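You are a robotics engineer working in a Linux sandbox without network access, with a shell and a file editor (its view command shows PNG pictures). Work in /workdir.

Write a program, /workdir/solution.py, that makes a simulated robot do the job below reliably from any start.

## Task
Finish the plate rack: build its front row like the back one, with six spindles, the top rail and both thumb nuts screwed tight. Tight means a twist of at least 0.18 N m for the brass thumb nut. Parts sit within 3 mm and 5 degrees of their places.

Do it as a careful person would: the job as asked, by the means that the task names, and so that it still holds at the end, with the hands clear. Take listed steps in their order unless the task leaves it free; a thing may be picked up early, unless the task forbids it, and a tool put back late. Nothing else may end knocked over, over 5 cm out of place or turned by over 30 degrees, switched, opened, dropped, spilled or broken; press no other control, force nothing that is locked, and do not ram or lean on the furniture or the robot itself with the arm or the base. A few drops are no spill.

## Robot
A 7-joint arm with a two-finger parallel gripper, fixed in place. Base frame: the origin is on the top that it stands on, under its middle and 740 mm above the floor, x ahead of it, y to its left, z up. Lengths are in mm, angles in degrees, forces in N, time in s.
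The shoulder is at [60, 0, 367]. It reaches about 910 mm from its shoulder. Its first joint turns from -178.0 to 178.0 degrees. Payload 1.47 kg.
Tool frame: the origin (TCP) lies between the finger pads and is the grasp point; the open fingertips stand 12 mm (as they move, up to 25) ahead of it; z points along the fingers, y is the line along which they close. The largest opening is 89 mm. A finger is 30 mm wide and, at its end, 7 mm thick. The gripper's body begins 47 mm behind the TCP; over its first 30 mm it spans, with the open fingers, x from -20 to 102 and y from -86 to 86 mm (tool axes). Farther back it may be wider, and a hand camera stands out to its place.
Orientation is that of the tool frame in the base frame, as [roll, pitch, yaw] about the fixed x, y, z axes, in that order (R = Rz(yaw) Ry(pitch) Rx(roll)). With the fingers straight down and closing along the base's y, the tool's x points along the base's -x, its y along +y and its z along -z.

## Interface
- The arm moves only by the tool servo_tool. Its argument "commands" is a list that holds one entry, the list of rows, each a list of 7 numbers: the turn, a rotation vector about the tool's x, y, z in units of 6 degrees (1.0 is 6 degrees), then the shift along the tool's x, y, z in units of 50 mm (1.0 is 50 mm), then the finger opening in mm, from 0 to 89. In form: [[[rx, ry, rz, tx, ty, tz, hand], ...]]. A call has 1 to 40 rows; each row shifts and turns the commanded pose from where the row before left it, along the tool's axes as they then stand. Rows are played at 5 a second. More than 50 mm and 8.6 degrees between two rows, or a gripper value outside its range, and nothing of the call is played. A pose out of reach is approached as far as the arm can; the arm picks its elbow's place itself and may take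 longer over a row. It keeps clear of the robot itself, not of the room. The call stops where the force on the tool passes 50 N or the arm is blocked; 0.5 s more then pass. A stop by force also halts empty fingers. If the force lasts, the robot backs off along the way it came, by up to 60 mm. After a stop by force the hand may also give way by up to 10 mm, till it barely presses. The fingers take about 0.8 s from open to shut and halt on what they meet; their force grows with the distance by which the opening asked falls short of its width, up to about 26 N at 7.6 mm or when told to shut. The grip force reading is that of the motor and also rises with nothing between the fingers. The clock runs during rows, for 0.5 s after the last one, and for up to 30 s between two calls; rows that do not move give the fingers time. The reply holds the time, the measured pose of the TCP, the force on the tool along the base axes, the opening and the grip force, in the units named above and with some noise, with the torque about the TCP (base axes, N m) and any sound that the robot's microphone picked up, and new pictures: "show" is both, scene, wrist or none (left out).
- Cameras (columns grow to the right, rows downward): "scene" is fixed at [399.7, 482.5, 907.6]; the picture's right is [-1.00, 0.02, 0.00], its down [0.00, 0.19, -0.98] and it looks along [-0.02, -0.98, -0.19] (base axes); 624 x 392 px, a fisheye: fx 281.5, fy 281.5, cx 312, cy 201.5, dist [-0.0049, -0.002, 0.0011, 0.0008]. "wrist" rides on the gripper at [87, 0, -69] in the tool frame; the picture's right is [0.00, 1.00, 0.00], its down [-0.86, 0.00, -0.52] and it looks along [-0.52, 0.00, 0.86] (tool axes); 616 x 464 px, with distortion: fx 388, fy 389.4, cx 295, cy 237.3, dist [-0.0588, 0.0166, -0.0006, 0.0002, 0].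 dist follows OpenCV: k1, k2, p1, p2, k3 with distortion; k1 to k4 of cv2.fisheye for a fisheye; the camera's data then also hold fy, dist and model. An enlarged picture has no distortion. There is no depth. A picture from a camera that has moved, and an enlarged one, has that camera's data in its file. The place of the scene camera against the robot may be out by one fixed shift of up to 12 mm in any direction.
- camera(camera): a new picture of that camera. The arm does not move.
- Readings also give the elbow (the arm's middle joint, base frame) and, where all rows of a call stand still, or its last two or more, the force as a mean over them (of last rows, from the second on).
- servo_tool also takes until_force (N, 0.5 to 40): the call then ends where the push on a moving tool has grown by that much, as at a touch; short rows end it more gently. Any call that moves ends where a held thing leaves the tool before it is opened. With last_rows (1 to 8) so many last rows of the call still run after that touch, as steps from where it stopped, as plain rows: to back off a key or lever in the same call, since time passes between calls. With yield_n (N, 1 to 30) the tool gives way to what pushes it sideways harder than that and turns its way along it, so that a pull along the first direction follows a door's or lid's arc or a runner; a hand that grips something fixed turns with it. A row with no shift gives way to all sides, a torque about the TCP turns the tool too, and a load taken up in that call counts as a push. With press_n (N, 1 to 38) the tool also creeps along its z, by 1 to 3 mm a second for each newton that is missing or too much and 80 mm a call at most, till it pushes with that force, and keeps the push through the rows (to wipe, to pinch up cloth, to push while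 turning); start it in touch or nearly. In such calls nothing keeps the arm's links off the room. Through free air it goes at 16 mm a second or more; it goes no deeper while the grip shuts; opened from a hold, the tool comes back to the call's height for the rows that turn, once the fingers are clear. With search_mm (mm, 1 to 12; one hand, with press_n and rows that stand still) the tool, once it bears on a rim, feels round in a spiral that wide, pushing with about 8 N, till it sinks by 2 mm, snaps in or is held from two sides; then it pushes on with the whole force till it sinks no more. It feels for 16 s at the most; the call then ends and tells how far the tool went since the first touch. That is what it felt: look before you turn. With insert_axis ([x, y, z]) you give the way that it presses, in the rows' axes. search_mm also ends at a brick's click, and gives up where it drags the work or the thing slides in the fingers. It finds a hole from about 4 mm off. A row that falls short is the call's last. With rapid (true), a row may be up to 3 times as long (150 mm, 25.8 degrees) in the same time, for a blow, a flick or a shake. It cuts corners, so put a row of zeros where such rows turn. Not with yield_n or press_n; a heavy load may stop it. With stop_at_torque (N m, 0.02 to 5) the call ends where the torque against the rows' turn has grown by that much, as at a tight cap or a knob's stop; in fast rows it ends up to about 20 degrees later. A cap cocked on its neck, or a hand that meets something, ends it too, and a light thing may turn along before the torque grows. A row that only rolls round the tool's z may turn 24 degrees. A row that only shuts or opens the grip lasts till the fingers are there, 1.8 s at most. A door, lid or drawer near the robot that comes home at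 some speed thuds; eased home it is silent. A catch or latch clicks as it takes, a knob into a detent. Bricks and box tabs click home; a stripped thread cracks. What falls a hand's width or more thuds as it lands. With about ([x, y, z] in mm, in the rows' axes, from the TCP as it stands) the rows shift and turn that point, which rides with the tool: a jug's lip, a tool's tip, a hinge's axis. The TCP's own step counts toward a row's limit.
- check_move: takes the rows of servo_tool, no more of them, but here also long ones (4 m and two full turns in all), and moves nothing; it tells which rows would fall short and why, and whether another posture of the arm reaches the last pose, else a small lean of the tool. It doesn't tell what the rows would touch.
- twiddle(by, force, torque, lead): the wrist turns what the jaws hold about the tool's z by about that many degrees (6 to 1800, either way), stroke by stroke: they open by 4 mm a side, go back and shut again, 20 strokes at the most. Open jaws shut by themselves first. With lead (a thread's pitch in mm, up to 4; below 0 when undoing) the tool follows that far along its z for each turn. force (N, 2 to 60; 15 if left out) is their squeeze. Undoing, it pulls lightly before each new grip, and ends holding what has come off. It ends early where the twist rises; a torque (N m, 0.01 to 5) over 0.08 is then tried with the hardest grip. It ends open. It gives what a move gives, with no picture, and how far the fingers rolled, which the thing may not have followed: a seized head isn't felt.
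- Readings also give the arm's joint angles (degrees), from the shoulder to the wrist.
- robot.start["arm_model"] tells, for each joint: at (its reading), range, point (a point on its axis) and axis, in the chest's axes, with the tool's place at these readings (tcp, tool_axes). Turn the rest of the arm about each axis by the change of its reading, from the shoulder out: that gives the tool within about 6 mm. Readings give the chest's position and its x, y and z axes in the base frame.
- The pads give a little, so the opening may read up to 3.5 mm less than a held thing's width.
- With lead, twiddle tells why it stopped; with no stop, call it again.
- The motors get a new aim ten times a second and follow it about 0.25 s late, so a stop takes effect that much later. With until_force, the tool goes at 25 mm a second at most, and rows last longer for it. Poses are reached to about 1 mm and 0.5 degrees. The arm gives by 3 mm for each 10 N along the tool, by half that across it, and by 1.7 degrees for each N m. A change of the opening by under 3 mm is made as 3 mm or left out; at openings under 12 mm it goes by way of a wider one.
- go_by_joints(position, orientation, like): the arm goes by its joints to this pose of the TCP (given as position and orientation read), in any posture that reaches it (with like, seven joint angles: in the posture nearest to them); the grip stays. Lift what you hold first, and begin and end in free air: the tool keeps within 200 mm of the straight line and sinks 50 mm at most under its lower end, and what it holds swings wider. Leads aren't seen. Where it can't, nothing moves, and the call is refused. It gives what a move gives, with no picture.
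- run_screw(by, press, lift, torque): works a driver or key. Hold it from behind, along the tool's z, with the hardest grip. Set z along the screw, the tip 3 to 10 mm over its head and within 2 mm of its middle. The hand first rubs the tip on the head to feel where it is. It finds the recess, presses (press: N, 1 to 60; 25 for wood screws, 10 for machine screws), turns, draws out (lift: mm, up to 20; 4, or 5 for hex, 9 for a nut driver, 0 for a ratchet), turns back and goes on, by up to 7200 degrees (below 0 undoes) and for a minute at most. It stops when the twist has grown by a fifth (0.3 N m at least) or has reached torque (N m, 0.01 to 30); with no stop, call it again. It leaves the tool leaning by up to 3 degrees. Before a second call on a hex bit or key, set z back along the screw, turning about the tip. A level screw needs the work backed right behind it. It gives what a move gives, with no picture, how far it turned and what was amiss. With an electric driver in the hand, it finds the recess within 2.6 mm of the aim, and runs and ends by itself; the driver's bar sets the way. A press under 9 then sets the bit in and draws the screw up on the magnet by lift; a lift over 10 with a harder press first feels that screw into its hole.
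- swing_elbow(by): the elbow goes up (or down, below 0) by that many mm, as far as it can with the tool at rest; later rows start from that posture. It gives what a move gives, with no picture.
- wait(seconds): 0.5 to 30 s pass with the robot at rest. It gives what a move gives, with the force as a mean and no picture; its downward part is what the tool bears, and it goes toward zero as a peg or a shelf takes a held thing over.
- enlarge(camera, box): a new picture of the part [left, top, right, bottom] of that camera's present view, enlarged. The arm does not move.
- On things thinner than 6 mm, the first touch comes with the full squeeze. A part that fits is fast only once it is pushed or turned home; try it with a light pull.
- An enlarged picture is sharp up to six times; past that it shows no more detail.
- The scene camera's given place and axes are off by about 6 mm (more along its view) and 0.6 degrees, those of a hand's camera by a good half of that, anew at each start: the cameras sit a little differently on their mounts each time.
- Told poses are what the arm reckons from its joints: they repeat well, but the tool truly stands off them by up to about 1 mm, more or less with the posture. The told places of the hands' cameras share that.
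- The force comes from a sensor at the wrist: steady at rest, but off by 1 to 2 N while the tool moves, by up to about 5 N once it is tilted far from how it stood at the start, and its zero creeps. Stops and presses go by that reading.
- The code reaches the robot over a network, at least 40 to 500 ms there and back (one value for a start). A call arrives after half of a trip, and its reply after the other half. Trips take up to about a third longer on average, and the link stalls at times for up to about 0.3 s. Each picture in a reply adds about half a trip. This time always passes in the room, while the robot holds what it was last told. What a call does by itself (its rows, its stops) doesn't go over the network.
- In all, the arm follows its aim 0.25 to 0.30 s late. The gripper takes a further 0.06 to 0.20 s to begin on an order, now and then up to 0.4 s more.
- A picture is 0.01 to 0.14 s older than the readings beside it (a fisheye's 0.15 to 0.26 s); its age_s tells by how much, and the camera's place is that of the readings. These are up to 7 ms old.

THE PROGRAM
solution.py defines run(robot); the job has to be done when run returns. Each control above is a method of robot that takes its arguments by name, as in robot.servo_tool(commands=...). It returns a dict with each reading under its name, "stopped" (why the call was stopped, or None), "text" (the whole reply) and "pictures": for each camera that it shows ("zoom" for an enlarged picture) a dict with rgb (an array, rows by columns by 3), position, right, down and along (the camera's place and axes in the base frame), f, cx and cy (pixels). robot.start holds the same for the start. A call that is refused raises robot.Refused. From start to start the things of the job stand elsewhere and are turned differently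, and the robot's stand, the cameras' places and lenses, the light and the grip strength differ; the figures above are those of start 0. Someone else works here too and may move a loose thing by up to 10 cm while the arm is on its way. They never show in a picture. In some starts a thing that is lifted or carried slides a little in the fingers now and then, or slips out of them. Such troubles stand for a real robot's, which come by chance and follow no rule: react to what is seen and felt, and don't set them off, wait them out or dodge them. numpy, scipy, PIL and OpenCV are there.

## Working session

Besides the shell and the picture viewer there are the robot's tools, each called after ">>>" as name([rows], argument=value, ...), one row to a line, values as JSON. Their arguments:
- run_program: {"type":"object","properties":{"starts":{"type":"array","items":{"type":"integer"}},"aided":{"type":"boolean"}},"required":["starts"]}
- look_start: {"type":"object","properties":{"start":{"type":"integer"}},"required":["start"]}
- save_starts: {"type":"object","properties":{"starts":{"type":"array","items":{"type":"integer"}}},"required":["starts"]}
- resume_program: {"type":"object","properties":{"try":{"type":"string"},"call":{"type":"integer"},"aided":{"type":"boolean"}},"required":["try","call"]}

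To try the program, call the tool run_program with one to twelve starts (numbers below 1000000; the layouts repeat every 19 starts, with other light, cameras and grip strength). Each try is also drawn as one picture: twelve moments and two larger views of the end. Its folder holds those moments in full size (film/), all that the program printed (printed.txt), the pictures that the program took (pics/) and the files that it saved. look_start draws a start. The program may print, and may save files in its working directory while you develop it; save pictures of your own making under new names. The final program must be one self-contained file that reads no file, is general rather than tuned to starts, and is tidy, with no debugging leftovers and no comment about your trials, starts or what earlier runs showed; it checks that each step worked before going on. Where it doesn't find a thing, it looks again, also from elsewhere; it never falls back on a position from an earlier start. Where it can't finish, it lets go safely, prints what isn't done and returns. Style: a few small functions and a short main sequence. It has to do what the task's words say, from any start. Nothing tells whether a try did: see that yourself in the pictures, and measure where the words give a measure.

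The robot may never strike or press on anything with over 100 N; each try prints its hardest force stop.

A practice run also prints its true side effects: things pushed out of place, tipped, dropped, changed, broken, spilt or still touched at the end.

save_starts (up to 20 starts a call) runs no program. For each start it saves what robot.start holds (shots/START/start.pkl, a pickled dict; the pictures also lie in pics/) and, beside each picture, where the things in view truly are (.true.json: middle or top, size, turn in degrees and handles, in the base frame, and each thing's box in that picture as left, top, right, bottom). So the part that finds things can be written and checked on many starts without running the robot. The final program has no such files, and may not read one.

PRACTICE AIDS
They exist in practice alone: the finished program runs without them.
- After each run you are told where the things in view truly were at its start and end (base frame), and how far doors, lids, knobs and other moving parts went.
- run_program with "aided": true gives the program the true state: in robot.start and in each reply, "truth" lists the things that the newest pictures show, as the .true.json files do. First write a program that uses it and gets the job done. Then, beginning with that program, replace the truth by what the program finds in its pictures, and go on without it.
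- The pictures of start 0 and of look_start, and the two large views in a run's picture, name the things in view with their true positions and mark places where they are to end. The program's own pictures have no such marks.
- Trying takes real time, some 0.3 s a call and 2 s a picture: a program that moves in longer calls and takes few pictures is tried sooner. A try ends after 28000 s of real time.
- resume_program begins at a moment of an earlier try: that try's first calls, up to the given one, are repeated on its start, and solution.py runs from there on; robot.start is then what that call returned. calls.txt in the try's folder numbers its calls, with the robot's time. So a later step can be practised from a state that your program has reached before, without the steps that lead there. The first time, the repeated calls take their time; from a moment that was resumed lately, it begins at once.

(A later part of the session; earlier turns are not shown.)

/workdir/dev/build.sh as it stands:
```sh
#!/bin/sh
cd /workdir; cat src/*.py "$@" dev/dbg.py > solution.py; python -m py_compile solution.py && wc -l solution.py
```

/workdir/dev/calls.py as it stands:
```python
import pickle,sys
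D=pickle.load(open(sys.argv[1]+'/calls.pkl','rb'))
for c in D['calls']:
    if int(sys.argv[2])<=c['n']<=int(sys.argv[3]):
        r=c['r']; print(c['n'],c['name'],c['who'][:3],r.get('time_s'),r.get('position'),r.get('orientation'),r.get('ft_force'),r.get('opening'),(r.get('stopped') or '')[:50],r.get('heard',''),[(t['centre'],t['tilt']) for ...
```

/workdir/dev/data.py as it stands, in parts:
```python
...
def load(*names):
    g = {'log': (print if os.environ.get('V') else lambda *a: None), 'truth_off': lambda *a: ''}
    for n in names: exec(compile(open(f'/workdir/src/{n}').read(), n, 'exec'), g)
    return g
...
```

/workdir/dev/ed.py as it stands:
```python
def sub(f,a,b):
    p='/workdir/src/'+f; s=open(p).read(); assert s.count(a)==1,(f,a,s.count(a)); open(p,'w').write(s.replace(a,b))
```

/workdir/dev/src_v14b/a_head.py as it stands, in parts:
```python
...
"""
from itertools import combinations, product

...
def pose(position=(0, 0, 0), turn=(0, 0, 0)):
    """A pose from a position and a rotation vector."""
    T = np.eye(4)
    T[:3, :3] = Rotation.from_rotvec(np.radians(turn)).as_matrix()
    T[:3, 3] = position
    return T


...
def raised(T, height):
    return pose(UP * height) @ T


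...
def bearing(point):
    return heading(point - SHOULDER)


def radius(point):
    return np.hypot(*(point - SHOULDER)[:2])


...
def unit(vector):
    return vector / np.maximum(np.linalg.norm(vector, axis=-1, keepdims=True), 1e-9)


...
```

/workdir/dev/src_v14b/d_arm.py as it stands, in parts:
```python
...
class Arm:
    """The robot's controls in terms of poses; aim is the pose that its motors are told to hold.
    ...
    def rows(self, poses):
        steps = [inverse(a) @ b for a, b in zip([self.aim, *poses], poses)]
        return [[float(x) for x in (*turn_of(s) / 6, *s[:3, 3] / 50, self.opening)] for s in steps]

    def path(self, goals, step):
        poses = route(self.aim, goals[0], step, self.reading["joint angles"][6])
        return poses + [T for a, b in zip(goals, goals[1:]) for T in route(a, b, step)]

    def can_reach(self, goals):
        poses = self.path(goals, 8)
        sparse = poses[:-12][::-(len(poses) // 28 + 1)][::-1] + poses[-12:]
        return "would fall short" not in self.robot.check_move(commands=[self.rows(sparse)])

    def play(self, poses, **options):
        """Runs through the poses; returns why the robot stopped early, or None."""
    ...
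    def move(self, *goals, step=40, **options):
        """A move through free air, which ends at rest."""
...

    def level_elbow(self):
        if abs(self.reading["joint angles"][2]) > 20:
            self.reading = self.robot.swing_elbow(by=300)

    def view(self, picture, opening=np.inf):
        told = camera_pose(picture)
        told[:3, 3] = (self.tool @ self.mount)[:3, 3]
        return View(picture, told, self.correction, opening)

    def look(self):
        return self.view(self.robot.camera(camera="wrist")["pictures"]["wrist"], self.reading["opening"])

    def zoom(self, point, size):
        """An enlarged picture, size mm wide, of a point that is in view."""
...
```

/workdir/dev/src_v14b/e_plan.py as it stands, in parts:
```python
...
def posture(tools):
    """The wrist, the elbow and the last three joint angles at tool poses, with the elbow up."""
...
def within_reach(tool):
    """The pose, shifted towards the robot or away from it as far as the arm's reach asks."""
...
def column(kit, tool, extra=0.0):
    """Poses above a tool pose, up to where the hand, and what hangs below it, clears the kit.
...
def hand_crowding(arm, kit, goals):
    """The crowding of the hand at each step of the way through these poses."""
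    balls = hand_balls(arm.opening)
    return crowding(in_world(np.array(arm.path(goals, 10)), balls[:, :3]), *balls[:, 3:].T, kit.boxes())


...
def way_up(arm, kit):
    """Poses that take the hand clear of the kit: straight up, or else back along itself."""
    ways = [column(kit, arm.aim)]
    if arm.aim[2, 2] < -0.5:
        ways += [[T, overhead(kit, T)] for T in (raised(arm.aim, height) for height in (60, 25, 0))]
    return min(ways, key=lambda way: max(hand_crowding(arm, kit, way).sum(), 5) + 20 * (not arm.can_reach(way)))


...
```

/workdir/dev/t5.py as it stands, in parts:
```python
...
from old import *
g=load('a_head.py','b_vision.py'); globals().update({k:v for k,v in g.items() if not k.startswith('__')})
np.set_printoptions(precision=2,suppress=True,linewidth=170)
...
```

```bash
cd /workdir; for r in 278 279; do echo == $r; grep -E "TROUBLE|regrasp|!.*reach|fallen" runs/082_start$r/log.txt | cut -c1-300 | head -40; done
```

```text
== 278
[253 300s] TROUBLE the fingers are empty [152.  -5. 192.] [('spindle', [64.0, 11.0, 28.0], -101, 90), ('rail', [1.0, -155.0, 19.0], 0, 0), ('nut', [-256.0, -142.0, 8.0], 67, 0), ('nut', [241.0, -149.0, 8.0], 0, 0)]
[306 377s] fallen spindle 0.6 0.56 tilt 89.7 true-seen [-0.3 -0.4 -0.6] tilt 90
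[307 385s] regrasp options 4 12
[307 385s] TROUBLE the fallen spindle is out of reach [  1.  -9. 257.] [('spindle', [64.0, 11.0, 28.0], -101, 90), ('rail', [1.0, -155.0, 19.0], 0, 0), ('nut', [-256.0, -142.0, 8.0], 67, 0), ('nut', [241.0, -150.0, 8.0], 0, 0)]
[399 532s] fallen spindle 0.58 0.55 tilt 90.0 true-seen [-0.4 -0.3 -1. ] tilt 90
[400 540s] regrasp options 4 12
[400 540s] TROUBLE the fallen spindle is out of reach [  3.  -9. 257.] [('spindle', [64.0, 12.0, 28.0], -101, 90), ('rail', [1.0, -155.0, 19.0], 0, 0), ('nut', [-256.0, -141.0, 8.0], 67, 0), ('nut', [241.0, -149.0, 8.0], 0, 0)]
[455 651s] fallen spindle 0.25 0.25 tilt 0.0 true-seen [  44.  -178.4  -76.8] tilt 90
[471 677s] fallen spindle 0.59 0.56 tilt 90.2 true-seen [-0.5 -0.3 -0.8] tilt 90
[472 683s] regrasp options 4 12
[472 683s] TROUBLE the fallen spindle is out of reach [  3. -10. 258.] [('spindle', [64.0, 11.0, 28.0], -101, 90), ('rail', [1.0, -155.0, 19.0], 0, 0), ('nut', [-256.0, -142.0, 8.0], 67, 0), ('nut', [241.0, -150.0, 8.0], 0, 0)]
[526 793s] fallen spindle 0.59 0.55 tilt 89.7 true-seen [-0.4 -0.3 -1. ] tilt 90
[527 800s] regrasp options 4 12
[527 800s] TROUBLE the fallen spindle is out of reach [  1.  -9. 257.] [('spindle', [64.0, 11.0, 28.0], -101, 90), ('rail', [1.0, -155.0, 19.0], 0, 0), ('nut', [-256.0, -142.0, 8.0], 67, 0), ('nut', [241.0, -150.0, 8.0], 0, 0)]
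[581 908s] fallen spindle 0.24 0.24 tilt 0.0 true-seen [ 61.5 132.7 -14.6] tilt 0
[597 936s] fallen spindle 0.62 0.58 tilt 90.2 true-seen [-0.4 -0.3 -1.1] tilt 90
[598 946s] regrasp options 4 12
[598 946s] TROUBLE the fallen spindle is out of reach [  2. -10. 258.] [('spindle', [64.0, 11.0, 28.0], -101, 90), ('rail', [1.0, -155.0, 19.0], 0, 0), ('nut', [-256.0, -141.0, 8.0], 67, 0), ('nut', [241.0, -150.0, 8.0], 0, 0)]
[654 1060s] fallen spindle 0.61 0.57 tilt 89.2 true-seen [-0.5 -1.1 -0.9] tilt 90
[655 1068s] regrasp options 2 6
[655 1068s] TROUBLE the fallen spindle is out of reach [  3.  -9. 257.] [('spindle', [64.0, 11.0, 28.0], -101, 90), ('rail', [1.0, -155.0, 19.0], 0, 0), ('nut', [-257.0, -141.0, 8.0], 67, 0), ('nut', [241.0, -150.0, 8.0], 0, 0)]
[708 1175s] fallen spindle 0.55 0.54 tilt 89.6 true-seen [-0.1  0.9 -1. ] tilt 90
[709 1181s] regrasp options 0 0
[709 1181s] TROUBLE the fallen spindle is out of reach [  3.  -9. 257.] [('spindle', [64.0, 12.0, 28.0], -101, 90), ('rail', [1.0, -155.0, 19.0], 0, 0), ('nut', [-256.0, -142.0, 8.0], 67, 0), ('nut', [241.0, -149.0, 8.0], 0, 0)]
[764 1267s] fallen spindle 0.61 0.54 tilt 89.9 true-seen [-0.6 -0.3 -1.7] tilt 90
[765 1275s] regrasp options 4 12
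[765 1275s] TROUBLE the fallen spindle is out of reach [  3.  -9. 258.] [('spindle', [64.0, 12.0, 28.0], -101, 90), ('rail', [1.0, -155.0, 19.0], 0, 0), ('nut', [-257.0, -142.0, 8.0], 67, 0), ('nut', [241.0, -149.0, 8.0], 0, 0)]
[819 1384s] fallen spindle 0.61 0.5 tilt 89.8 true-seen [-0.7 -0.3 -1.3] tilt 90
[820 1393s] regrasp options 5 15
[820 1393s] TROUBLE the fallen spindle is out of reach [  3. -10. 259.] [('spindle', [64.0, 11.0, 28.0], -101, 90), ('rail', [1.0, -155.0, 19.0], 0, 0), ('nut', [-256.0, -142.0, 8.0], 67, 0), ('nut', [241.0, -150.0, 8.0], 0, 0)]
[876 1501s] fallen spindle 0.26 0.25 tilt 3.7 true-seen [ 60.1 137.2 -14.1] tilt 0
[892 1527s] fallen spindle 0.6 0.53 tilt 90.4 true-seen [-0.4 -0.3 -0.8] tilt 90
[893 1534s] regrasp options 2 6
[893 1534s] TROUBLE the fallen spindle is out of reach [  2.  -8. 256.] [('spindle', [64.0, 11.0, 28.0], -101, 90), ('rail', [0.0, -155.0, 19.0], 0, 0), ('nut', [-257.0, -141.0, 8.0], 67, 0), ('nut', [240.0, -150.0, 8.0], 0, 0)]
[949 1641s] fallen spindle 0.61 0.55 tilt 89.8 true-seen [-0.4 -0.1 -1.1] tilt 90
[950 1650s] regrasp options 4 12
[950 1650s] TROUBLE the fallen spindle is out of reach [  3. -11. 258.] [('spindle', [64.0, 11.0, 28.0], -101, 90), ('rail', [1.0, -155.0, 19.0], 0, 0), ('nut', [-256.0, -142.0, 8.0], 67, 0), ('nut', [241.0, -150.0, 8.0], 0, 0)]
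== 279
[230 261s] TROUBLE the fingers are empty [155.   1. 191.] [('spindle', [65.0, 21.0, 28.0], 80, 90), ('rail', [0.0, -155.0, 19.0], 0, 0), ('nut', [-234.0, -169.0, 8.0], -103, 0), ('nut', [240.0, -150.0, 8.0], 0, 0)]
[285 330s] fallen spindle 0.38 0.38 tilt 90.0 true-seen [-0.8 -0.3 -1. ] tilt 90
[298 352s] fallen spindle 0.19 0.21 tilt 5.0 true-seen [  5.8 -22.   75.2] tilt 0
[341 421s] fallen spindle 0.24 0.26 tilt 91.6 true-seen [ 67.1  36.3 102.6] tilt 0
[357 447s] fallen spindle 0.27 0.29 tilt 31.2 true-seen [-0.7 28.6 -7.6] tilt 0
[386 497s] fallen spindle 0.32 0.31 tilt 1.4 true-seen [-183.5  -11.7   11.6] tilt 0
[399 521s] fallen spindle 0.33 0.34 tilt 0.0 true-seen [-133.8  -60.1  -14.5] tilt 0
[437 586s] fallen spindle 0.17 0.2 tilt 89.7 true-seen [369.3 -17.5 -36.3] tilt 0
[462 632s] fallen spindle 0.32 0.32 tilt 4.2 true-seen [ -81.7 -102.7  -14.2] tilt 0
[476 656s] fallen spindle 0.29 0.31 tilt 0.0 true-seen [100.6 -97.2 -19.3] tilt 0
[504 707s] fallen spindle 0.18 0.17 tilt 92.3 true-seen [-309.  -121.7  -10.1] tilt 0
[517 732s] fallen spindle 0.23 0.22 tilt 82.4 true-seen [-196.1  -62.1   -5.3] tilt 0
[548 778s] fallen spindle 0.32 0.33 tilt 0.0 true-seen [ 50.  -48.9 -18.6] tilt 0
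[575 825s] fallen spindle 0.35 0.33 tilt 81.8 true-seen [-197.   -62.2   83.8] tilt 0
[588 849s] fallen spindle 0.4 0.38 tilt 87.7 true-seen [-197.1   66.7  105.3] tilt 0
[588 849s] TROUBLE the spindle was not found [-104.  126.  246.] [('spindle', [65.0, 21.0, 28.0], 80, 90), ('rail', [1.0, -155.0, 19.0], 0, 0), ('nut', [-234.0, -169.0, 8.0], -103, 0), ('nut', [240.0, -150.0, 8.0], 0, 0)]
[683 967s] fallen spindle 0.31 0.32 tilt 0.0 true-seen [ 88.6 157.5 -76.9] tilt 90
[699 992s] fallen spindle 0.31 0.32 tilt 88.5 true-seen [156.6 183.4  -0.1] tilt 90
[740 1060s] fallen spindle 0.36 0.38 tilt 90.0 true-seen [-0.8 -0.2 -1.1] tilt 90
[756 1084s] fallen spindle 0.22 0.24 tilt 91.2 true-seen [155.4 195.1  45.2] tilt 90
[786 1136s] fallen spindle 0.28 0.32 tilt 0.0 true-seen [132.6 117.9 -14.8] tilt 0
[800 1160s] fallen spindle 0.3 0.32 tilt 0.0 true-seen [ -0.3  -0.2 -12.4] tilt 0
[838 1223s] fallen spindle 0.17 0.2 tilt 89.0 true-seen [340.4 -46.5 -35.4] tilt 0
[850 1246s] fallen spindle 0.16 0.17 tilt 84.9 true-seen [344.9 -16.5 -23.7] tilt 0
[877 1296s] fallen spindle 0.31 0.31 tilt 3.7 true-seen [ -80.7 -104.   -14.8] tilt 0
[890 1317s] fallen spindle 0.34 0.33 tilt 0.0 true-seen [-134.6  -60.8   39.1] tilt 0
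[916 1366s] fallen spindle 0.17 0.16 tilt 92.3 true-seen [-308.4 -121.4  -10.5] tilt 0
[929 1391s] fallen spindle 0.23 0.22 tilt 91.1 true-seen [-199.7  -58.3   -9.2] tilt 0
[961 1442s] fallen spindle 0.0 0.0 tilt 28.5 true-seen [ 21.5   8.  171.3] tilt 90
[977 1469s] fallen spindle 0.22 0.21 tilt 43.7 true-seen [ 102.2  180.1 -151.7] tilt 90
[1009 1522s] fallen spindle 0.32 0.33 tilt 0.0 true-seen [ 82.2 166.1 -14.3] tilt 0
[1009 1522s] TROUBLE the spindle was not found [302.  15. 317.] [('spindle', [65.0, 20.0, 28.0], 80, 90), ('rail', [1.0, -155.0, 19.0], 0, 0), ('nut', [-234.0, -169.0, 8.0], -103, 0), ('nut', [241.0, -149.0, 8.0], 0, 0)]
[1062 1592s] fallen spindle 0.29 0.33 tilt 0.0 true-seen [132.8 117.6 -14.7] tilt 0
[1101 1661s] fallen spindle 0.39 0.41 tilt 90.1 true-seen [-0.9  0.1 -0.5] tilt 90
[1117 1686s] fallen spindle 0.24 0.25 tilt 90.7 true-seen [142.6 207.5  44.5] tilt 90
[1146 1737s] fallen spindle 0.31 0.32 tilt 90.0 true-seen [ -96.6 -159.2   74. ] tilt 0
[1159 1762s] fallen spindle 0.25 0.26 tilt 89.9 true-seen [-113.6 -142.7   74.1] tilt 0
[1197 1827s] fallen spindle 0.17 0.17 tilt 89.6 true-seen [339.9 -46.7 -36.6] tilt 0
[1224 1873s] fallen spindle 0.32 0.3 tilt 1.5 true-seen [-183.9  -11.7   11.7] tilt 0
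[1236 1896s] fallen spindle 0.33 0.32 tilt 0.0 true-seen [-134.3  -60.8   39.3] tilt 0
```

```bash
cd /workdir; cat > /tmp/x.py <<'E'


def run(robot):
    arm = Arm(robot)
    def show(tag):
        r = arm.reading; print(tag, r['time_s'], r['position'], r['orientation'], r['joint angles'], r['elbow'], r['stopped'], [k for k in r if 'reach' in k])
    show('start')
    for up in (0, 100):
        tool = raised(arm.aim, up)
        like = [bearing(tool[:3, 3]), 0, 0, arm.reading['joint angles'][3], *posture(tool)[2]]
        print(np.round(like))
        try:
            arm.reading = robot.go_by_joints(position=[float(x) for x in tool[:3, 3]], orientation=arm.reading['orientation'], like=[float(x) for x in like])
            show('after')
            print(arm.reading['text'][-300:])
            break
        except robot.Refused as e:
            print('refused', e)
E
sh dev/build.sh /tmp/x.py
```

```text
1958 solution.py
```

>>> resume_program(try="082_start284", call=18)

```text
start 284: the program ran to its end; ended at 40 s after 3 calls; force stops 0; side effects: none; picture: runs/083_start284/film.png
truly, at the start (base frame, mm): plate rack middle [344.0, 158.0, 111.0], turned -89.0 degrees; maple spindle middle [266.0, 398.0, 100.0], turned -89.0 degrees; maple spindle middle [336.0, 398.0, 100.0], turned -89.0 degrees; maple spindle middle [406.0, 399.0, 100.0], turned -89.0 degrees; maple spindle middle [271.0, -82.0, 100.0], turned -89.0 degrees; maple spindle middle [341.0, -82.0, 100.0], turned -89.0 degrees; maple spindle middle [411.0, -81.0, 100.0], turned -89.0 degrees; walnut top rail middle [189.0, 157.0, 33.0], turned -89.0 degrees; brass thumb nut middle [198.0, 412.0, 22.0], turned 54.0 degrees; brass thumb nut middle [196.0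, -83.0, 22.0], turned -89.0 degrees; plate rack kit board middle [309.0, 158.0, 19.0], turned -89.0 degrees
truly, at the end (base frame, mm): plate rack middle [344.0, 158.0, 111.0], turned -89.0 degrees; maple spindle middle [266.0, 398.0, 100.0], turned -89.0 degrees; maple spindle middle [336.0, 398.0, 100.0], turned -89.0 degrees; maple spindle middle [406.0, 399.0, 100.0], turned -89.0 degrees; maple spindle middle [271.0, -82.0, 100.0], turned -89.0 degrees; maple spindle middle [341.0, -82.0, 100.0], turned -89.0 degrees; maple spindle middle [411.0, -81.0, 100.0], turned -89.0 degrees; walnut top rail middle [189.0, 157.0, 33.0], turned -89.0 degrees; brass thumb nut middle [198.0, 412.0, 22.0], turned 54.0 degrees; brass thumb nut middle [196.0, -83.0, 22.0], turned -89.0 degrees; plate rack kit board middle [309.0, 158.0, 19.0], turned -89.0 degrees
start 35.0 [330.0, 154.1, 354.0] [-180.0, -23.2, 30.1] [174.9, 61.1, -151.5, 159.5, 36.6, 58.8, -29.6] [-171.0, 45.9, 549.1] None []
[ 30.   0.   0. 160.   0.  49.  -1.]
after 39.8 [329.8, 154.1, 353.7] [180.0, -23.3, 29.9] [29.3, -54.1, 0.4, 162.0, 0.6, 48.8, -0.6] [-120.2, -101.1, 581.0] None []
n: [180.0, -23.3, 29.9]
ft_force: [0.0, 0.2, -0.4]
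ft_torque: [-0.03, 0.0, -0.02]
opening: 88.8
finger_force: 0.0
joint angles: [29.3, -54.1, 0.4, 162.0, 0.6, 48.8, -0.6]
elbow: [-120.2, -101.1, 581.0]
chest position: [-0.1, 0.1, 367.1]
chest axes: [[1.0, 0.0, 0.0], [0.0, 1.0, 0.0], [0.0, 0.0, 1.0]]
end 1 39.8
```

View /workdir/runs/083_start284/film.png

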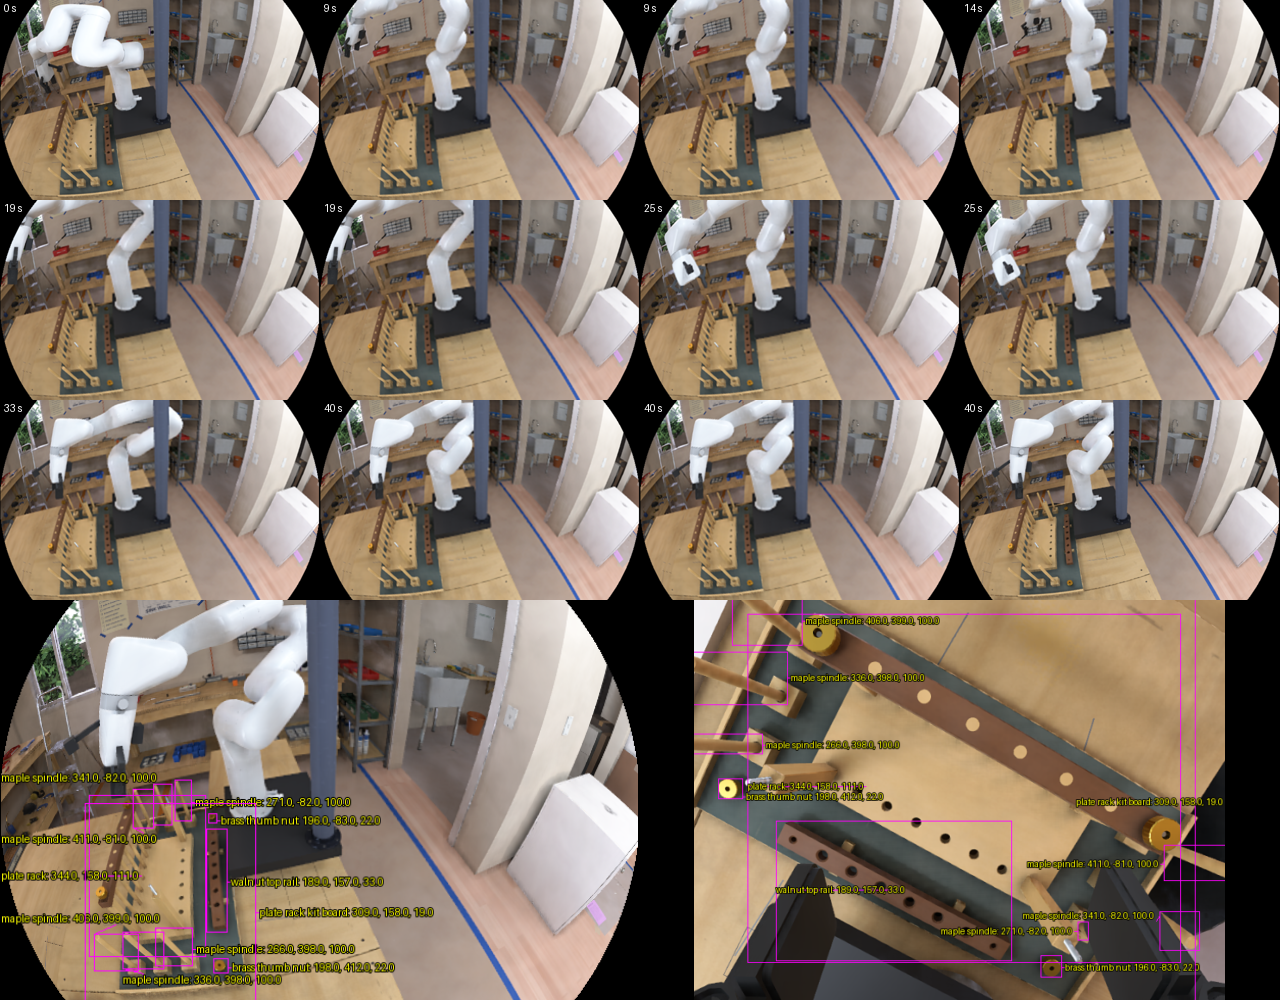

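```bash
cd /workdir; python dev/calls.py runs/082_start283 2148 2162 | cut -c1-200; grep -E "regrasp" runs/082_start283/log.txt | cut -c1-300; cat > /tmp/x.py <<'E'


def run(robot):
    arm = Arm(robot)
    arm.opening = arm.reading['opening']
    r = arm.reading; print(r['position'], r['orientation'], r['joint angles'])
    for name, d in dict(up=(0,0,1), px=(1,0,0), mx=(-1,0,0), py=(0,1,0), my=(0,-1,0), out=(.6,.8,0), outup=(.4,.6,.7), back=-arm.aim[:3,2]).items():
        for step in (3, 25):
            T = pose(np.multiply(d, 25)) @ arm.aim
            res = robot.check_move(commands=[arm.rows(arm.path([T], step))])
            print(name, step, str(res.get('would fall short', 'ok'))[:110])
E
sh dev/build.sh /tmp/x.py
```

```text
2148 check_move ['can_reach', '<genexpr>', 'passable'] None None None None None   []
2149 check_move ['can_reach', '<genexpr>', 'passable'] None None None None None   []
2150 check_move ['can_reach', '<genexpr>', 'passable'] None None None None None   []
2151 check_move ['can_reach', '<genexpr>', 'passable'] None None None None None   []
2152 check_move ['can_reach', '<genexpr>', 'passable'] None None None None None   []
2153 check_move ['can_reach', '<genexpr>', 'passable'] None None None None None   []
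2154 servo_tool ['play', 'play', 'move'] 1327.3 [201.7, 181.4, 268.8] [180.0, 29.7, -1.2] [0.7, -0.6, 0.9] 33.3   []
2155 servo_tool ['play', 'play', 'move'] 1339.3 [147.1, 197.5, 51.1] [179.9, 29.7, -1.3] [0.8, -0.4, 0.8] 33.3   []
2156 servo_tool ['play', 'play', 'move'] 1340.1 [147.2, 197.5, 51.1] [179.9, 29.7, -1.3] [0.7, -0.5, 0.8] 33.3   []
2157 check_move ['can_reach', '<lambda>', 'way_up'] None None None None None   []
2158 check_move ['can_reach', '<lambda>', 'way_up'] None None None None None   []
2159 check_move ['can_reach', '<lambda>', 'way_up'] None None None None None   []
2160 check_move ['can_reach', '<lambda>', 'way_up'] None None None None None   []
2161 servo_tool ['play', 'play', 'move'] 1341.2 [147.2, 197.5, 51.1] [179.9, 29.7, -1.3] [0.8, -0.5, 0.7] 33.3   []
2162 check_move ['can_reach', '<lambda>', 'way_up'] None None None None None   []
[521 793s] regrasp options 24 72
[1150 793s] regrasp 32.0 step [-2. 60. 20.] leans [-15, -15] roll 0.0 tip at [ 0.8  0.  10.4] rest [240.1  -5.2  40. ] 180 [67. 15. -2.] [ 9. 38. 15.]
[1197 1039s] regrasp options 15 45
[1840 1244s] regrasp options 18 54
[2153 1244s] regrasp 23.4 step [18. 57. 20.] leans [-30, 40] roll -0.0 tip at [10.2 -0.   8.1] rest [247.1  71.3  39.6] 110 [53. 31.  2.] [  34.   65. -152.]
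1951 solution.py
```

>>> resume_program(try="082_start283", call=1161)

```text
start 283: the program ran to its end; ended at 994 s after 18 calls; force stops 0; side effects: plate nut2 is still touched; picture: runs/084_start283/film.png
truly, at the start (base frame, mm): plate rack middle [414.0, 417.0, 111.0], turned -89.0 degrees; maple spindle middle [335.0, 656.0, 100.0], turned -89.0 degrees; maple spindle middle [405.0, 657.0, 100.0], turned -89.0 degrees; maple spindle middle [475.0, 658.0, 100.0], turned -89.0 degrees; maple spindle middle [343.0, 176.0, 100.0], turned -89.0 degrees; maple spindle middle [413.0, 177.0, 100.0], turned -89.0 degrees; maple spindle middle [483.0, 178.0, 100.0], turned -89.0 degrees; walnut top rail middle [259.0, 415.0, 33.0], turned -89.0 degrees; brass thumb nut middle [268.0, 175.0, 22.0], turned -89.0 degrees
truly, at the end (base frame, mm): plate rack middle [413.0, 417.0, 111.0], turned -89.0 degrees; maple spindle middle [352.0, 479.0, 104.0], turned -104.0 degrees; maple spindle middle [353.0, 437.0, 104.0], turned -13.0 degrees; maple spindle middle [351.0, 521.0, 104.0], turned -119.0 degrees; maple spindle middle [354.0, 353.0, 104.0], turned -78.0 degrees; maple spindle middle [354.0, 395.0, 104.0], turned -75.0 degrees; maple spindle middle [355.0, 311.0, 104.0], turned -58.0 degrees; walnut top rail middle [353.0, 416.0, 183.0], turned -89.0 degrees; brass thumb nut middle [351.0, 563.0, 200.0], turned 18.0 degrees; brass thumb nut middle [141.0, 199.0, 26.0], turned -51.0 degrees; plate rack kit board middle [379.0, 417.0, 19.0], turned -89.0 degrees
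[148.6, 198.9, 47.3] [-179.8, 15.1, 2.9] [62.4, 11.4, 3.9, 166.0, 54.4, 15.7, 9.2]
up 3 ok
up 25 row 1, 2 (row 1: the arm would meet the robot's body; short by 13.0 mm and 0.0 degrees; no clear posture reach
px 3 ok
px 25 ok
mx 3 ok
mx 25 row 1, 2 (row 1: the arm would meet the robot's body; short by 10.0 mm and 0.0 degrees; no clear posture reach
py 3 ok
py 25 ok
my 3 ok
my 25 ok
out 3 ok
out 25 ok
outup 3 ok
outup 25 ok
back 3 ok
back 25 row 1, 2 (row 1: the arm would meet the robot's body; short by 13.0 mm and 0.0 degrees; no clear posture reach
end 16 993.0
```

```bash
cd /workdir; python - <<'E'
import pickle
D=pickle.load(open('runs/082_start283/calls.pkl','rb'))
for c in D['calls']:
    if 2150<=c['n']<=2161 or 1158<=c['n']<=1175:
        r=c['r']; print(c['n'],c['name'],c['who'][:5],r.get('position'),r.get('joint angles'),str(r.get('would fall short',r.get('out of reach, approached as far as the arm can','')))[:200])
E
```

```text
1158 servo_tool ['play', 'play', 'feel_down', 'close_on', 'set_right'] [148.8, 198.8, 29.4] [60.1, 17.6, 7.6, 163.2, 63.1, 12.3, 2.0] 
1159 servo_tool ['play', 'play', 'grip', 'close_on', 'set_right'] [148.8, 199.0, 29.4] [60.3, 17.6, 7.5, 163.2, 62.7, 12.3, 1.9] 
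1160 servo_tool ['play', 'play', 'feel_down', 'set_right', 'recover'] [148.5, 198.8, 36.8] [61.5, 15.0, 6.0, 164.5, 59.2, 13.5, 5.4] 
1161 servo_tool ['play', 'play', 'move', 'creep', 'set_right'] [148.7, 198.9, 47.7] [62.4, 11.4, 3.9, 166.0, 54.4, 15.7, 9.3] row 2 (row 2: the arm would meet the robot's body; short by 3.0 mm and 0.0 degrees)
1162 servo_tool ['play', 'play', 'move', 'set_down', 'let_go'] [148.6, 198.9, 47.5] [62.4, 11.4, 3.9, 166.0, 54.4, 15.7, 9.2] row 1 (row 1: the arm would meet the robot's body; short by 20.0 mm and 0.0 degrees)
1163 servo_tool ['play', 'play', 'grip', 'release', 'let_go'] [148.6, 198.9, 47.5] [62.4, 11.4, 3.9, 166.0, 54.4, 15.7, 9.2] 
1164 check_move ['can_reach', '<lambda>', 'way_up', 'rise', 'let_go'] None None row 1, 2, 3, 4, 5, 6, 7, 8, 9, 10, 11, 12, 13, 14, 15, 16, 17, 18, 19, 20 (row 1: the arm would meet the robot's body; short by 8.0 mm and 0.0 degrees; another posture of the arm reaches the last pose
1165 check_move ['can_reach', '<lambda>', 'way_up', 'rise', 'let_go'] None None row 1, 2, 3, 4 (row 1: the arm would meet the robot's body; short by 14.0 mm and 0.0 degrees; another posture of the arm reaches the last pose)
1166 check_move ['can_reach', '<lambda>', 'way_up', 'rise', 'let_go'] None None row 1, 2, 3, 4, 5, 6, 7, 8 (row 1: the arm would meet the robot's body; short by 5.0 mm and 0.0 degrees; another posture of the arm reaches the last pose)
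1167 check_move ['can_reach', '<lambda>', 'way_up', 'rise', 'let_go'] None None 
1168 servo_tool ['play', 'play', 'move', 'rise', 'let_go'] [205.9, 200.3, 259.3] [52.5, -31.7, -7.1, 156.2, 7.4, 66.3, 40.3] 
1169 servo_tool ['play', 'play', 'move', 'look_from', 'recheck_rack'] [407.4, 389.5, 388.5] [56.2, -11.4, -7.7, 131.2, -3.4, 29.1, 2.8] 
1170 camera ['look', 'look_from', 'recheck_rack', 'persist'] None None 
1171 servo_tool ['play', 'play', 'move', 'look_from', 'recheck_rack'] [407.2, 389.4, 388.4] [56.2, -11.4, -7.7, 131.3, -3.4, 29.1, 2.8] 
1172 camera ['look', 'look_from', 'recheck_rack', 'put_on_top', 'persist'] None None 
1173 check_move ['can_reach', 'ring', 'search', 'recover', 'next_part'] None None 
1174 servo_tool ['play', 'play', 'move', 'ring', 'search'] [172.5, 277.1, 350.6] [69.7, -64.5, -1.5, 169.7, -3.0, 44.5, 2.7] 
1175 camera ['look', 'ring', 'search', 'recover', 'next_part'] None None 
2150 check_move ['can_reach', '<genexpr>', 'passable', 'choose_regrasp', 'set_right'] None None row 27 (row 27: the arm would meet the robot's body; short by 5.0 mm and 0.0 degrees; another posture of the arm reaches the last pose)
2151 check_move ['can_reach', '<genexpr>', 'passable', 'choose_regrasp', 'set_right'] None None 
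2152 check_move ['can_reach', '<genexpr>', 'passable', 'choose_regrasp', 'set_right'] None None 
2153 check_move ['can_reach', '<genexpr>', 'passable', 'choose_regrasp', 'set_right'] None None 
2154 servo_tool ['play', 'play', 'move', 'set_right', 'recover'] [201.7, 181.4, 268.8] [46.9, -24.6, -11.4, 150.6, 13.7, 77.7, 33.0] 
2155 servo_tool ['play', 'play', 'move', 'creep', 'set_right'] [147.1, 197.5, 51.1] [54.8, 14.9, -2.2, 159.7, 47.6, 33.5, 7.4] 
2156 servo_tool ['play', 'play', 'move', 'place', 'close_on'] [147.2, 197.5, 51.1] [54.8, 14.9, -2.2, 159.7, 47.6, 33.5, 7.4] row 1 (row 1: the arm would meet the robot's body; short by 3.0 mm and 0.0 degrees)
2157 check_move ['can_reach', '<lambda>', 'way_up', 'rise', 'let_go'] None None row 1, 2, 3, 4, 5, 6, 7, 8, 9, 10, 11, 12, 13, 14, 15, 16, 17, 18, 19, 20 (row 1: the arm would meet the robot's body; short by 15.0 mm and 0.0 degrees; another posture of the arm reaches the last pos
2158 check_move ['can_reach', '<lambda>', 'way_up', 'rise', 'let_go'] None None row 1, 2, 3, 4, 5, 6, 7, 8, 9, 10, 11 (row 1: the arm would meet the robot's body; short by 15.0 mm and 0.0 degrees; another posture of the arm reaches the last pose)
2159 check_move ['can_reach', '<lambda>', 'way_up', 'rise', 'let_go'] None None row 1, 2, 3, 4, 5, 6, 7, 8, 9, 10 (row 1: the arm would meet the robot's body; short by 6.0 mm and 0.0 degrees; another posture of the arm reaches the last pose)
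2160 check_move ['can_reach', '<lambda>', 'way_up', 'rise', 'let_go'] None None row 1, 2, 3, 4, 5, 6, 7, 8, 9 (row 1: the arm would meet the robot's body; short by 6.0 mm and 0.0 degrees; another posture of the arm reaches the last pose)
2161 servo_tool ['play', 'play', 'move', 'rise', 'let_go'] [147.2, 197.5, 51.1] [54.8, 14.9, -2.2, 159.7, 47.6, 33.5, 7.4] row 1 (row 1: the arm would meet the robot's body; short by 27.0 mm and 0.0 degrees)
```

```bash
cd /workdir; python - <<'E'
import sys; sys.path.insert(0,'dev')
from ed import sub
sub('d_arm.py','''    def level_elbow(self):
        if abs(self.reading["joint angles"][2]) > 20:
''','''    def level_elbow(self):
        """Brings the elbow up. A shoulder that has swung right round is first turned back, well above the kit."""
        if abs(self.reading["joint angles"][2]) > 90:
            goal = self.aim
            self.play(self.path([within_reach(raised(goal, 130))], 40) + [within_reach(raised(goal, 130))] * 2)
            like = [bearing(goal[:3, 3]), 0, 0, self.reading["joint angles"][3], *posture(self.tool)[2]]
            with suppress(self.robot.Refused):
                self.reading = self.robot.go_by_joints(like=[float(angle) for angle in like],
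                                                       **{k: self.reading[k] for k in ("position", "orientation")})
            self.aim = self.tool
            self.move(goal)
        if abs(self.reading["joint angles"][2]) > 20:
''')
sub('a_head.py','from itertools import','from contextlib import suppress\nfrom itertools import')
sub('e_plan.py','''    """Poses that take the hand clear of the kit: straight up, or else back along itself."""
''','''    """Poses that take the hand clear of the kit: straight up, back along itself, or after a step aside."""
''')
sub('e_plan.py','''    return min(ways, key=lambda way: max(hand_crowding(arm, kit, way).sum(), 5) + 20 * (not arm.can_reach(way)))
''','''    aside = pose(20 * np.sign(450 - radius(arm.aim[:3, 3])) * unit(arm.aim[:3, 3] * (1, 1, 0))) @ arm.aim
    ways = [way for way in ways if arm.can_reach(way)] or [[aside, *column(kit, aside)]]
    return min(ways, key=lambda way: max(hand_crowding(arm, kit, way).sum(), 5))
''')
E
cat dev/t133.py dev/droplib.py dev/t134.py
```

```text
from st import *
import re,os
cases=[]; racks={}
for d in sorted(glob.glob('/workdir/runs/0[3-7]*')):
    if not os.path.exists(d+'/log.txt') or not os.path.exists(d+'/calls.pkl'): continue
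    try: D=pickle.load(open(d+'/calls.pkl','rb'))
    except Exception: continue
    calls=D['calls']; start=int(d.split('start')[1])
    ks=[c['kit'] for c in calls if c.get('kit')]
    if not ks or 'board' not in ks[-1]: continue
    if 'suspect' in ks[-1]: racks.setdefault(start%19,ks[0]['rack'])
    L=open(d+'/log.txt').read().split('\n'); pend=None; forced=False
    for l in L:
        if ' DROP ' in l: forced=True
        if re.search('TROUBLE the (fingers are empty|.* does not sit)',l): pend=(forced,l); forced=False
        m=re.match(r'\[(\d+) \d+s\] fallen (spindle|thumb nut|top rail) ([\d.]+) .*true-seen \[(.*)\] tilt (\d+)',l)
        if m and pend and np.linalg.norm(np.array(m[4].split(),float))<5 and float(m[3])>0.46:
            n=int(m[1]); c=[c for c in calls if c['n']==n+1]
            if not c or not c[0].get('kit') or 'suspect' not in c[0]['kit']: continue
            k=c[0]['kit']; part=k['suspect']; kind={'spindle':Spindle,'thumb nut':Nut,'top rail':Rail}[m[2]]
            if abs(90-elevation(part[:3,2])-int(m[5]))>15 and kind is Nut: continue
            cases.append(dict(run=os.path.basename(d),n=n+1,kind=kind.__name__,kit=k,forced=pend[0],mount=D['mount'],r=[x for x in calls if x['n']<=n and 'joint angles' in x['r']][-1]['r'])); pend=None
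pickle.dump((cases,racks),open('drops.pkl','wb'))
for kind in ('Nut','Spindle','Rail'):
  for f in (False,True):
    print(kind,'forced' if f else 'natural',[ (*apply(inverse(c['kit']['rack']),middle_of(getattr(S,kind),c['kit']['suspect'])[:3,3]).round().astype(int).tolist(),round(90-elevation(c['kit']['suspect'][:3,2]))) for c in cases if c['kind']==kind and c['forced']==f])
print({k:apply(inverse(v),SHOULDER)[:2].round().astype(int).tolist() for k,v in sorted(racks.items())})
from st import *
cases,racks=pickle.load(open('/workdir/dev/drops.pkl','rb'))
def planted(c,layout):
    k=live(c['kit']); kit=S._Kit(k['rack']); vars(kit).update(k); S.STATE['kit']=kit
    M=racks[layout]@inverse(kit.rack)
    kit.rack,kit.board,kit.suspect=M@kit.rack,M@kit.board,M@kit.suspect; kit.surveyed=kit.rack
    kit.holders=[M@T for T in kit.holders]; kit.loose=[(a,M@T) for a,T in kit.loose]; kit.fallen=[]; kit.tried=[]
    arm=Fake(c,c['mount']); part=kit.suspect
    arm.aim=overhead(kit,viewpoint(arm,part[:3,3],340,90,-25)); arm.reading=dict(arm.reading); arm.reading['joint angles']=[0]*6+[float(posture(arm.aim)[2][2])]
    return arm,kit,getattr(S,c['kind']),part
def describe(kit,kind,part):
    return (*apply(inverse(kit.rack),middle_of(kind,part)[:3,3]).round().astype(int).tolist(),round(90-elevation(part[:3,2])))
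def plan(arm,kit,kind,part):
    goal=kit.rack@{Nut:pose((POST*np.sign((inverse(kit.rack)@part)[0,3]),FRONT,STUD_TIP-NUT_LEAD_IN)),Spindle:pose((63,FRONT,4)),Rail:pose((0,FRONT,160))}[kind]
    if elevation(part[:3,2])>(55 if kind is Rail else 82) and choose_grasp(arm,kit,kind,part,goal) is not None: return 'take'
    arm.opening=kind.size[1]+{Rail:4,Nut:8,Spindle:11}[kind]
    try: choose_regrasp(arm,kit,kind,part); return 'regrasp '+S.LOG[-1].split('regrasp')[1].split()[0]+'*'*('step [ 0.  0. 20.]' not in S.LOG[-1].replace('-0.',' 0.'))
    except Trouble: return 'FAIL'
_slow=S.crowding
def fast(centres,radii,room,boxes):
    if centres.ndim<3 or centres[...,0,0].size<30: return _slow(centres,radii,room,boxes)
    shape=centres.shape[:-2]; C=np.ascontiguousarray(centres.reshape(-1,*centres.shape[-2:]).transpose(1,2,0),np.float32)
    n=C.shape[0]; radii=np.broadcast_to(radii,n); room=np.broadcast_to(room,n); lo,hi=C.min(2),C.max(2); mid,rad=(lo+hi)/2,(hi-lo)/2
    worst=np.zeros(C.shape[2],np.float32)
    for M,half in boxes:
        Rm=M[:3,:3]; g=np.linalg.norm(np.maximum(abs((mid-M[:3,3])@Rm)-half-rad@abs(Rm),0),axis=1)-radii
        k=np.flatnonzero(g<room)
        if not len(k): continue
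        o=np.matmul(np.float32(Rm.T),C[k]); o-=np.float32(Rm.T@M[:3,3])[:,None]; np.abs(o,out=o); o-=np.float32(half)[:,None]; np.maximum(o,0,out=o); o*=o
        d=np.sqrt(o[:,0]+o[:,1]+o[:,2]); d-=np.float32(radii[k])[:,None]; d/=np.float32(room[k])[:,None]
        np.maximum(worst,1-d.min(0),out=worst)
    return (10*worst.astype(float)**4).reshape(shape)
S.crowding=fast
from droplib import *
import os
from multiprocessing import Pool
def job(i):
    c=cases[i]; out=[]; t=time.time()
    for L in eval(os.environ.get("L","(0,4,8,2,6,9)")):
        arm,kit,kind,part=planted(c,L); S.LOG.clear(); r=plan(arm,kit,kind,part); out.append(r if r!='FAIL' else 'FAIL:'+'/'.join([l for l in S.LOG if 'options' in l][-1].split()[-2:]))
    print(i,'F' if c['forced'] else 'N',describe(kit,kind,part),*out,round(time.time()-t),flush=True)
idx=[int(a) for a in sys.argv[2:]] or [i for i,c in enumerate(cases) if c['kind']==sys.argv[1]]
with Pool(2) as p: p.map(job,idx,1)
```

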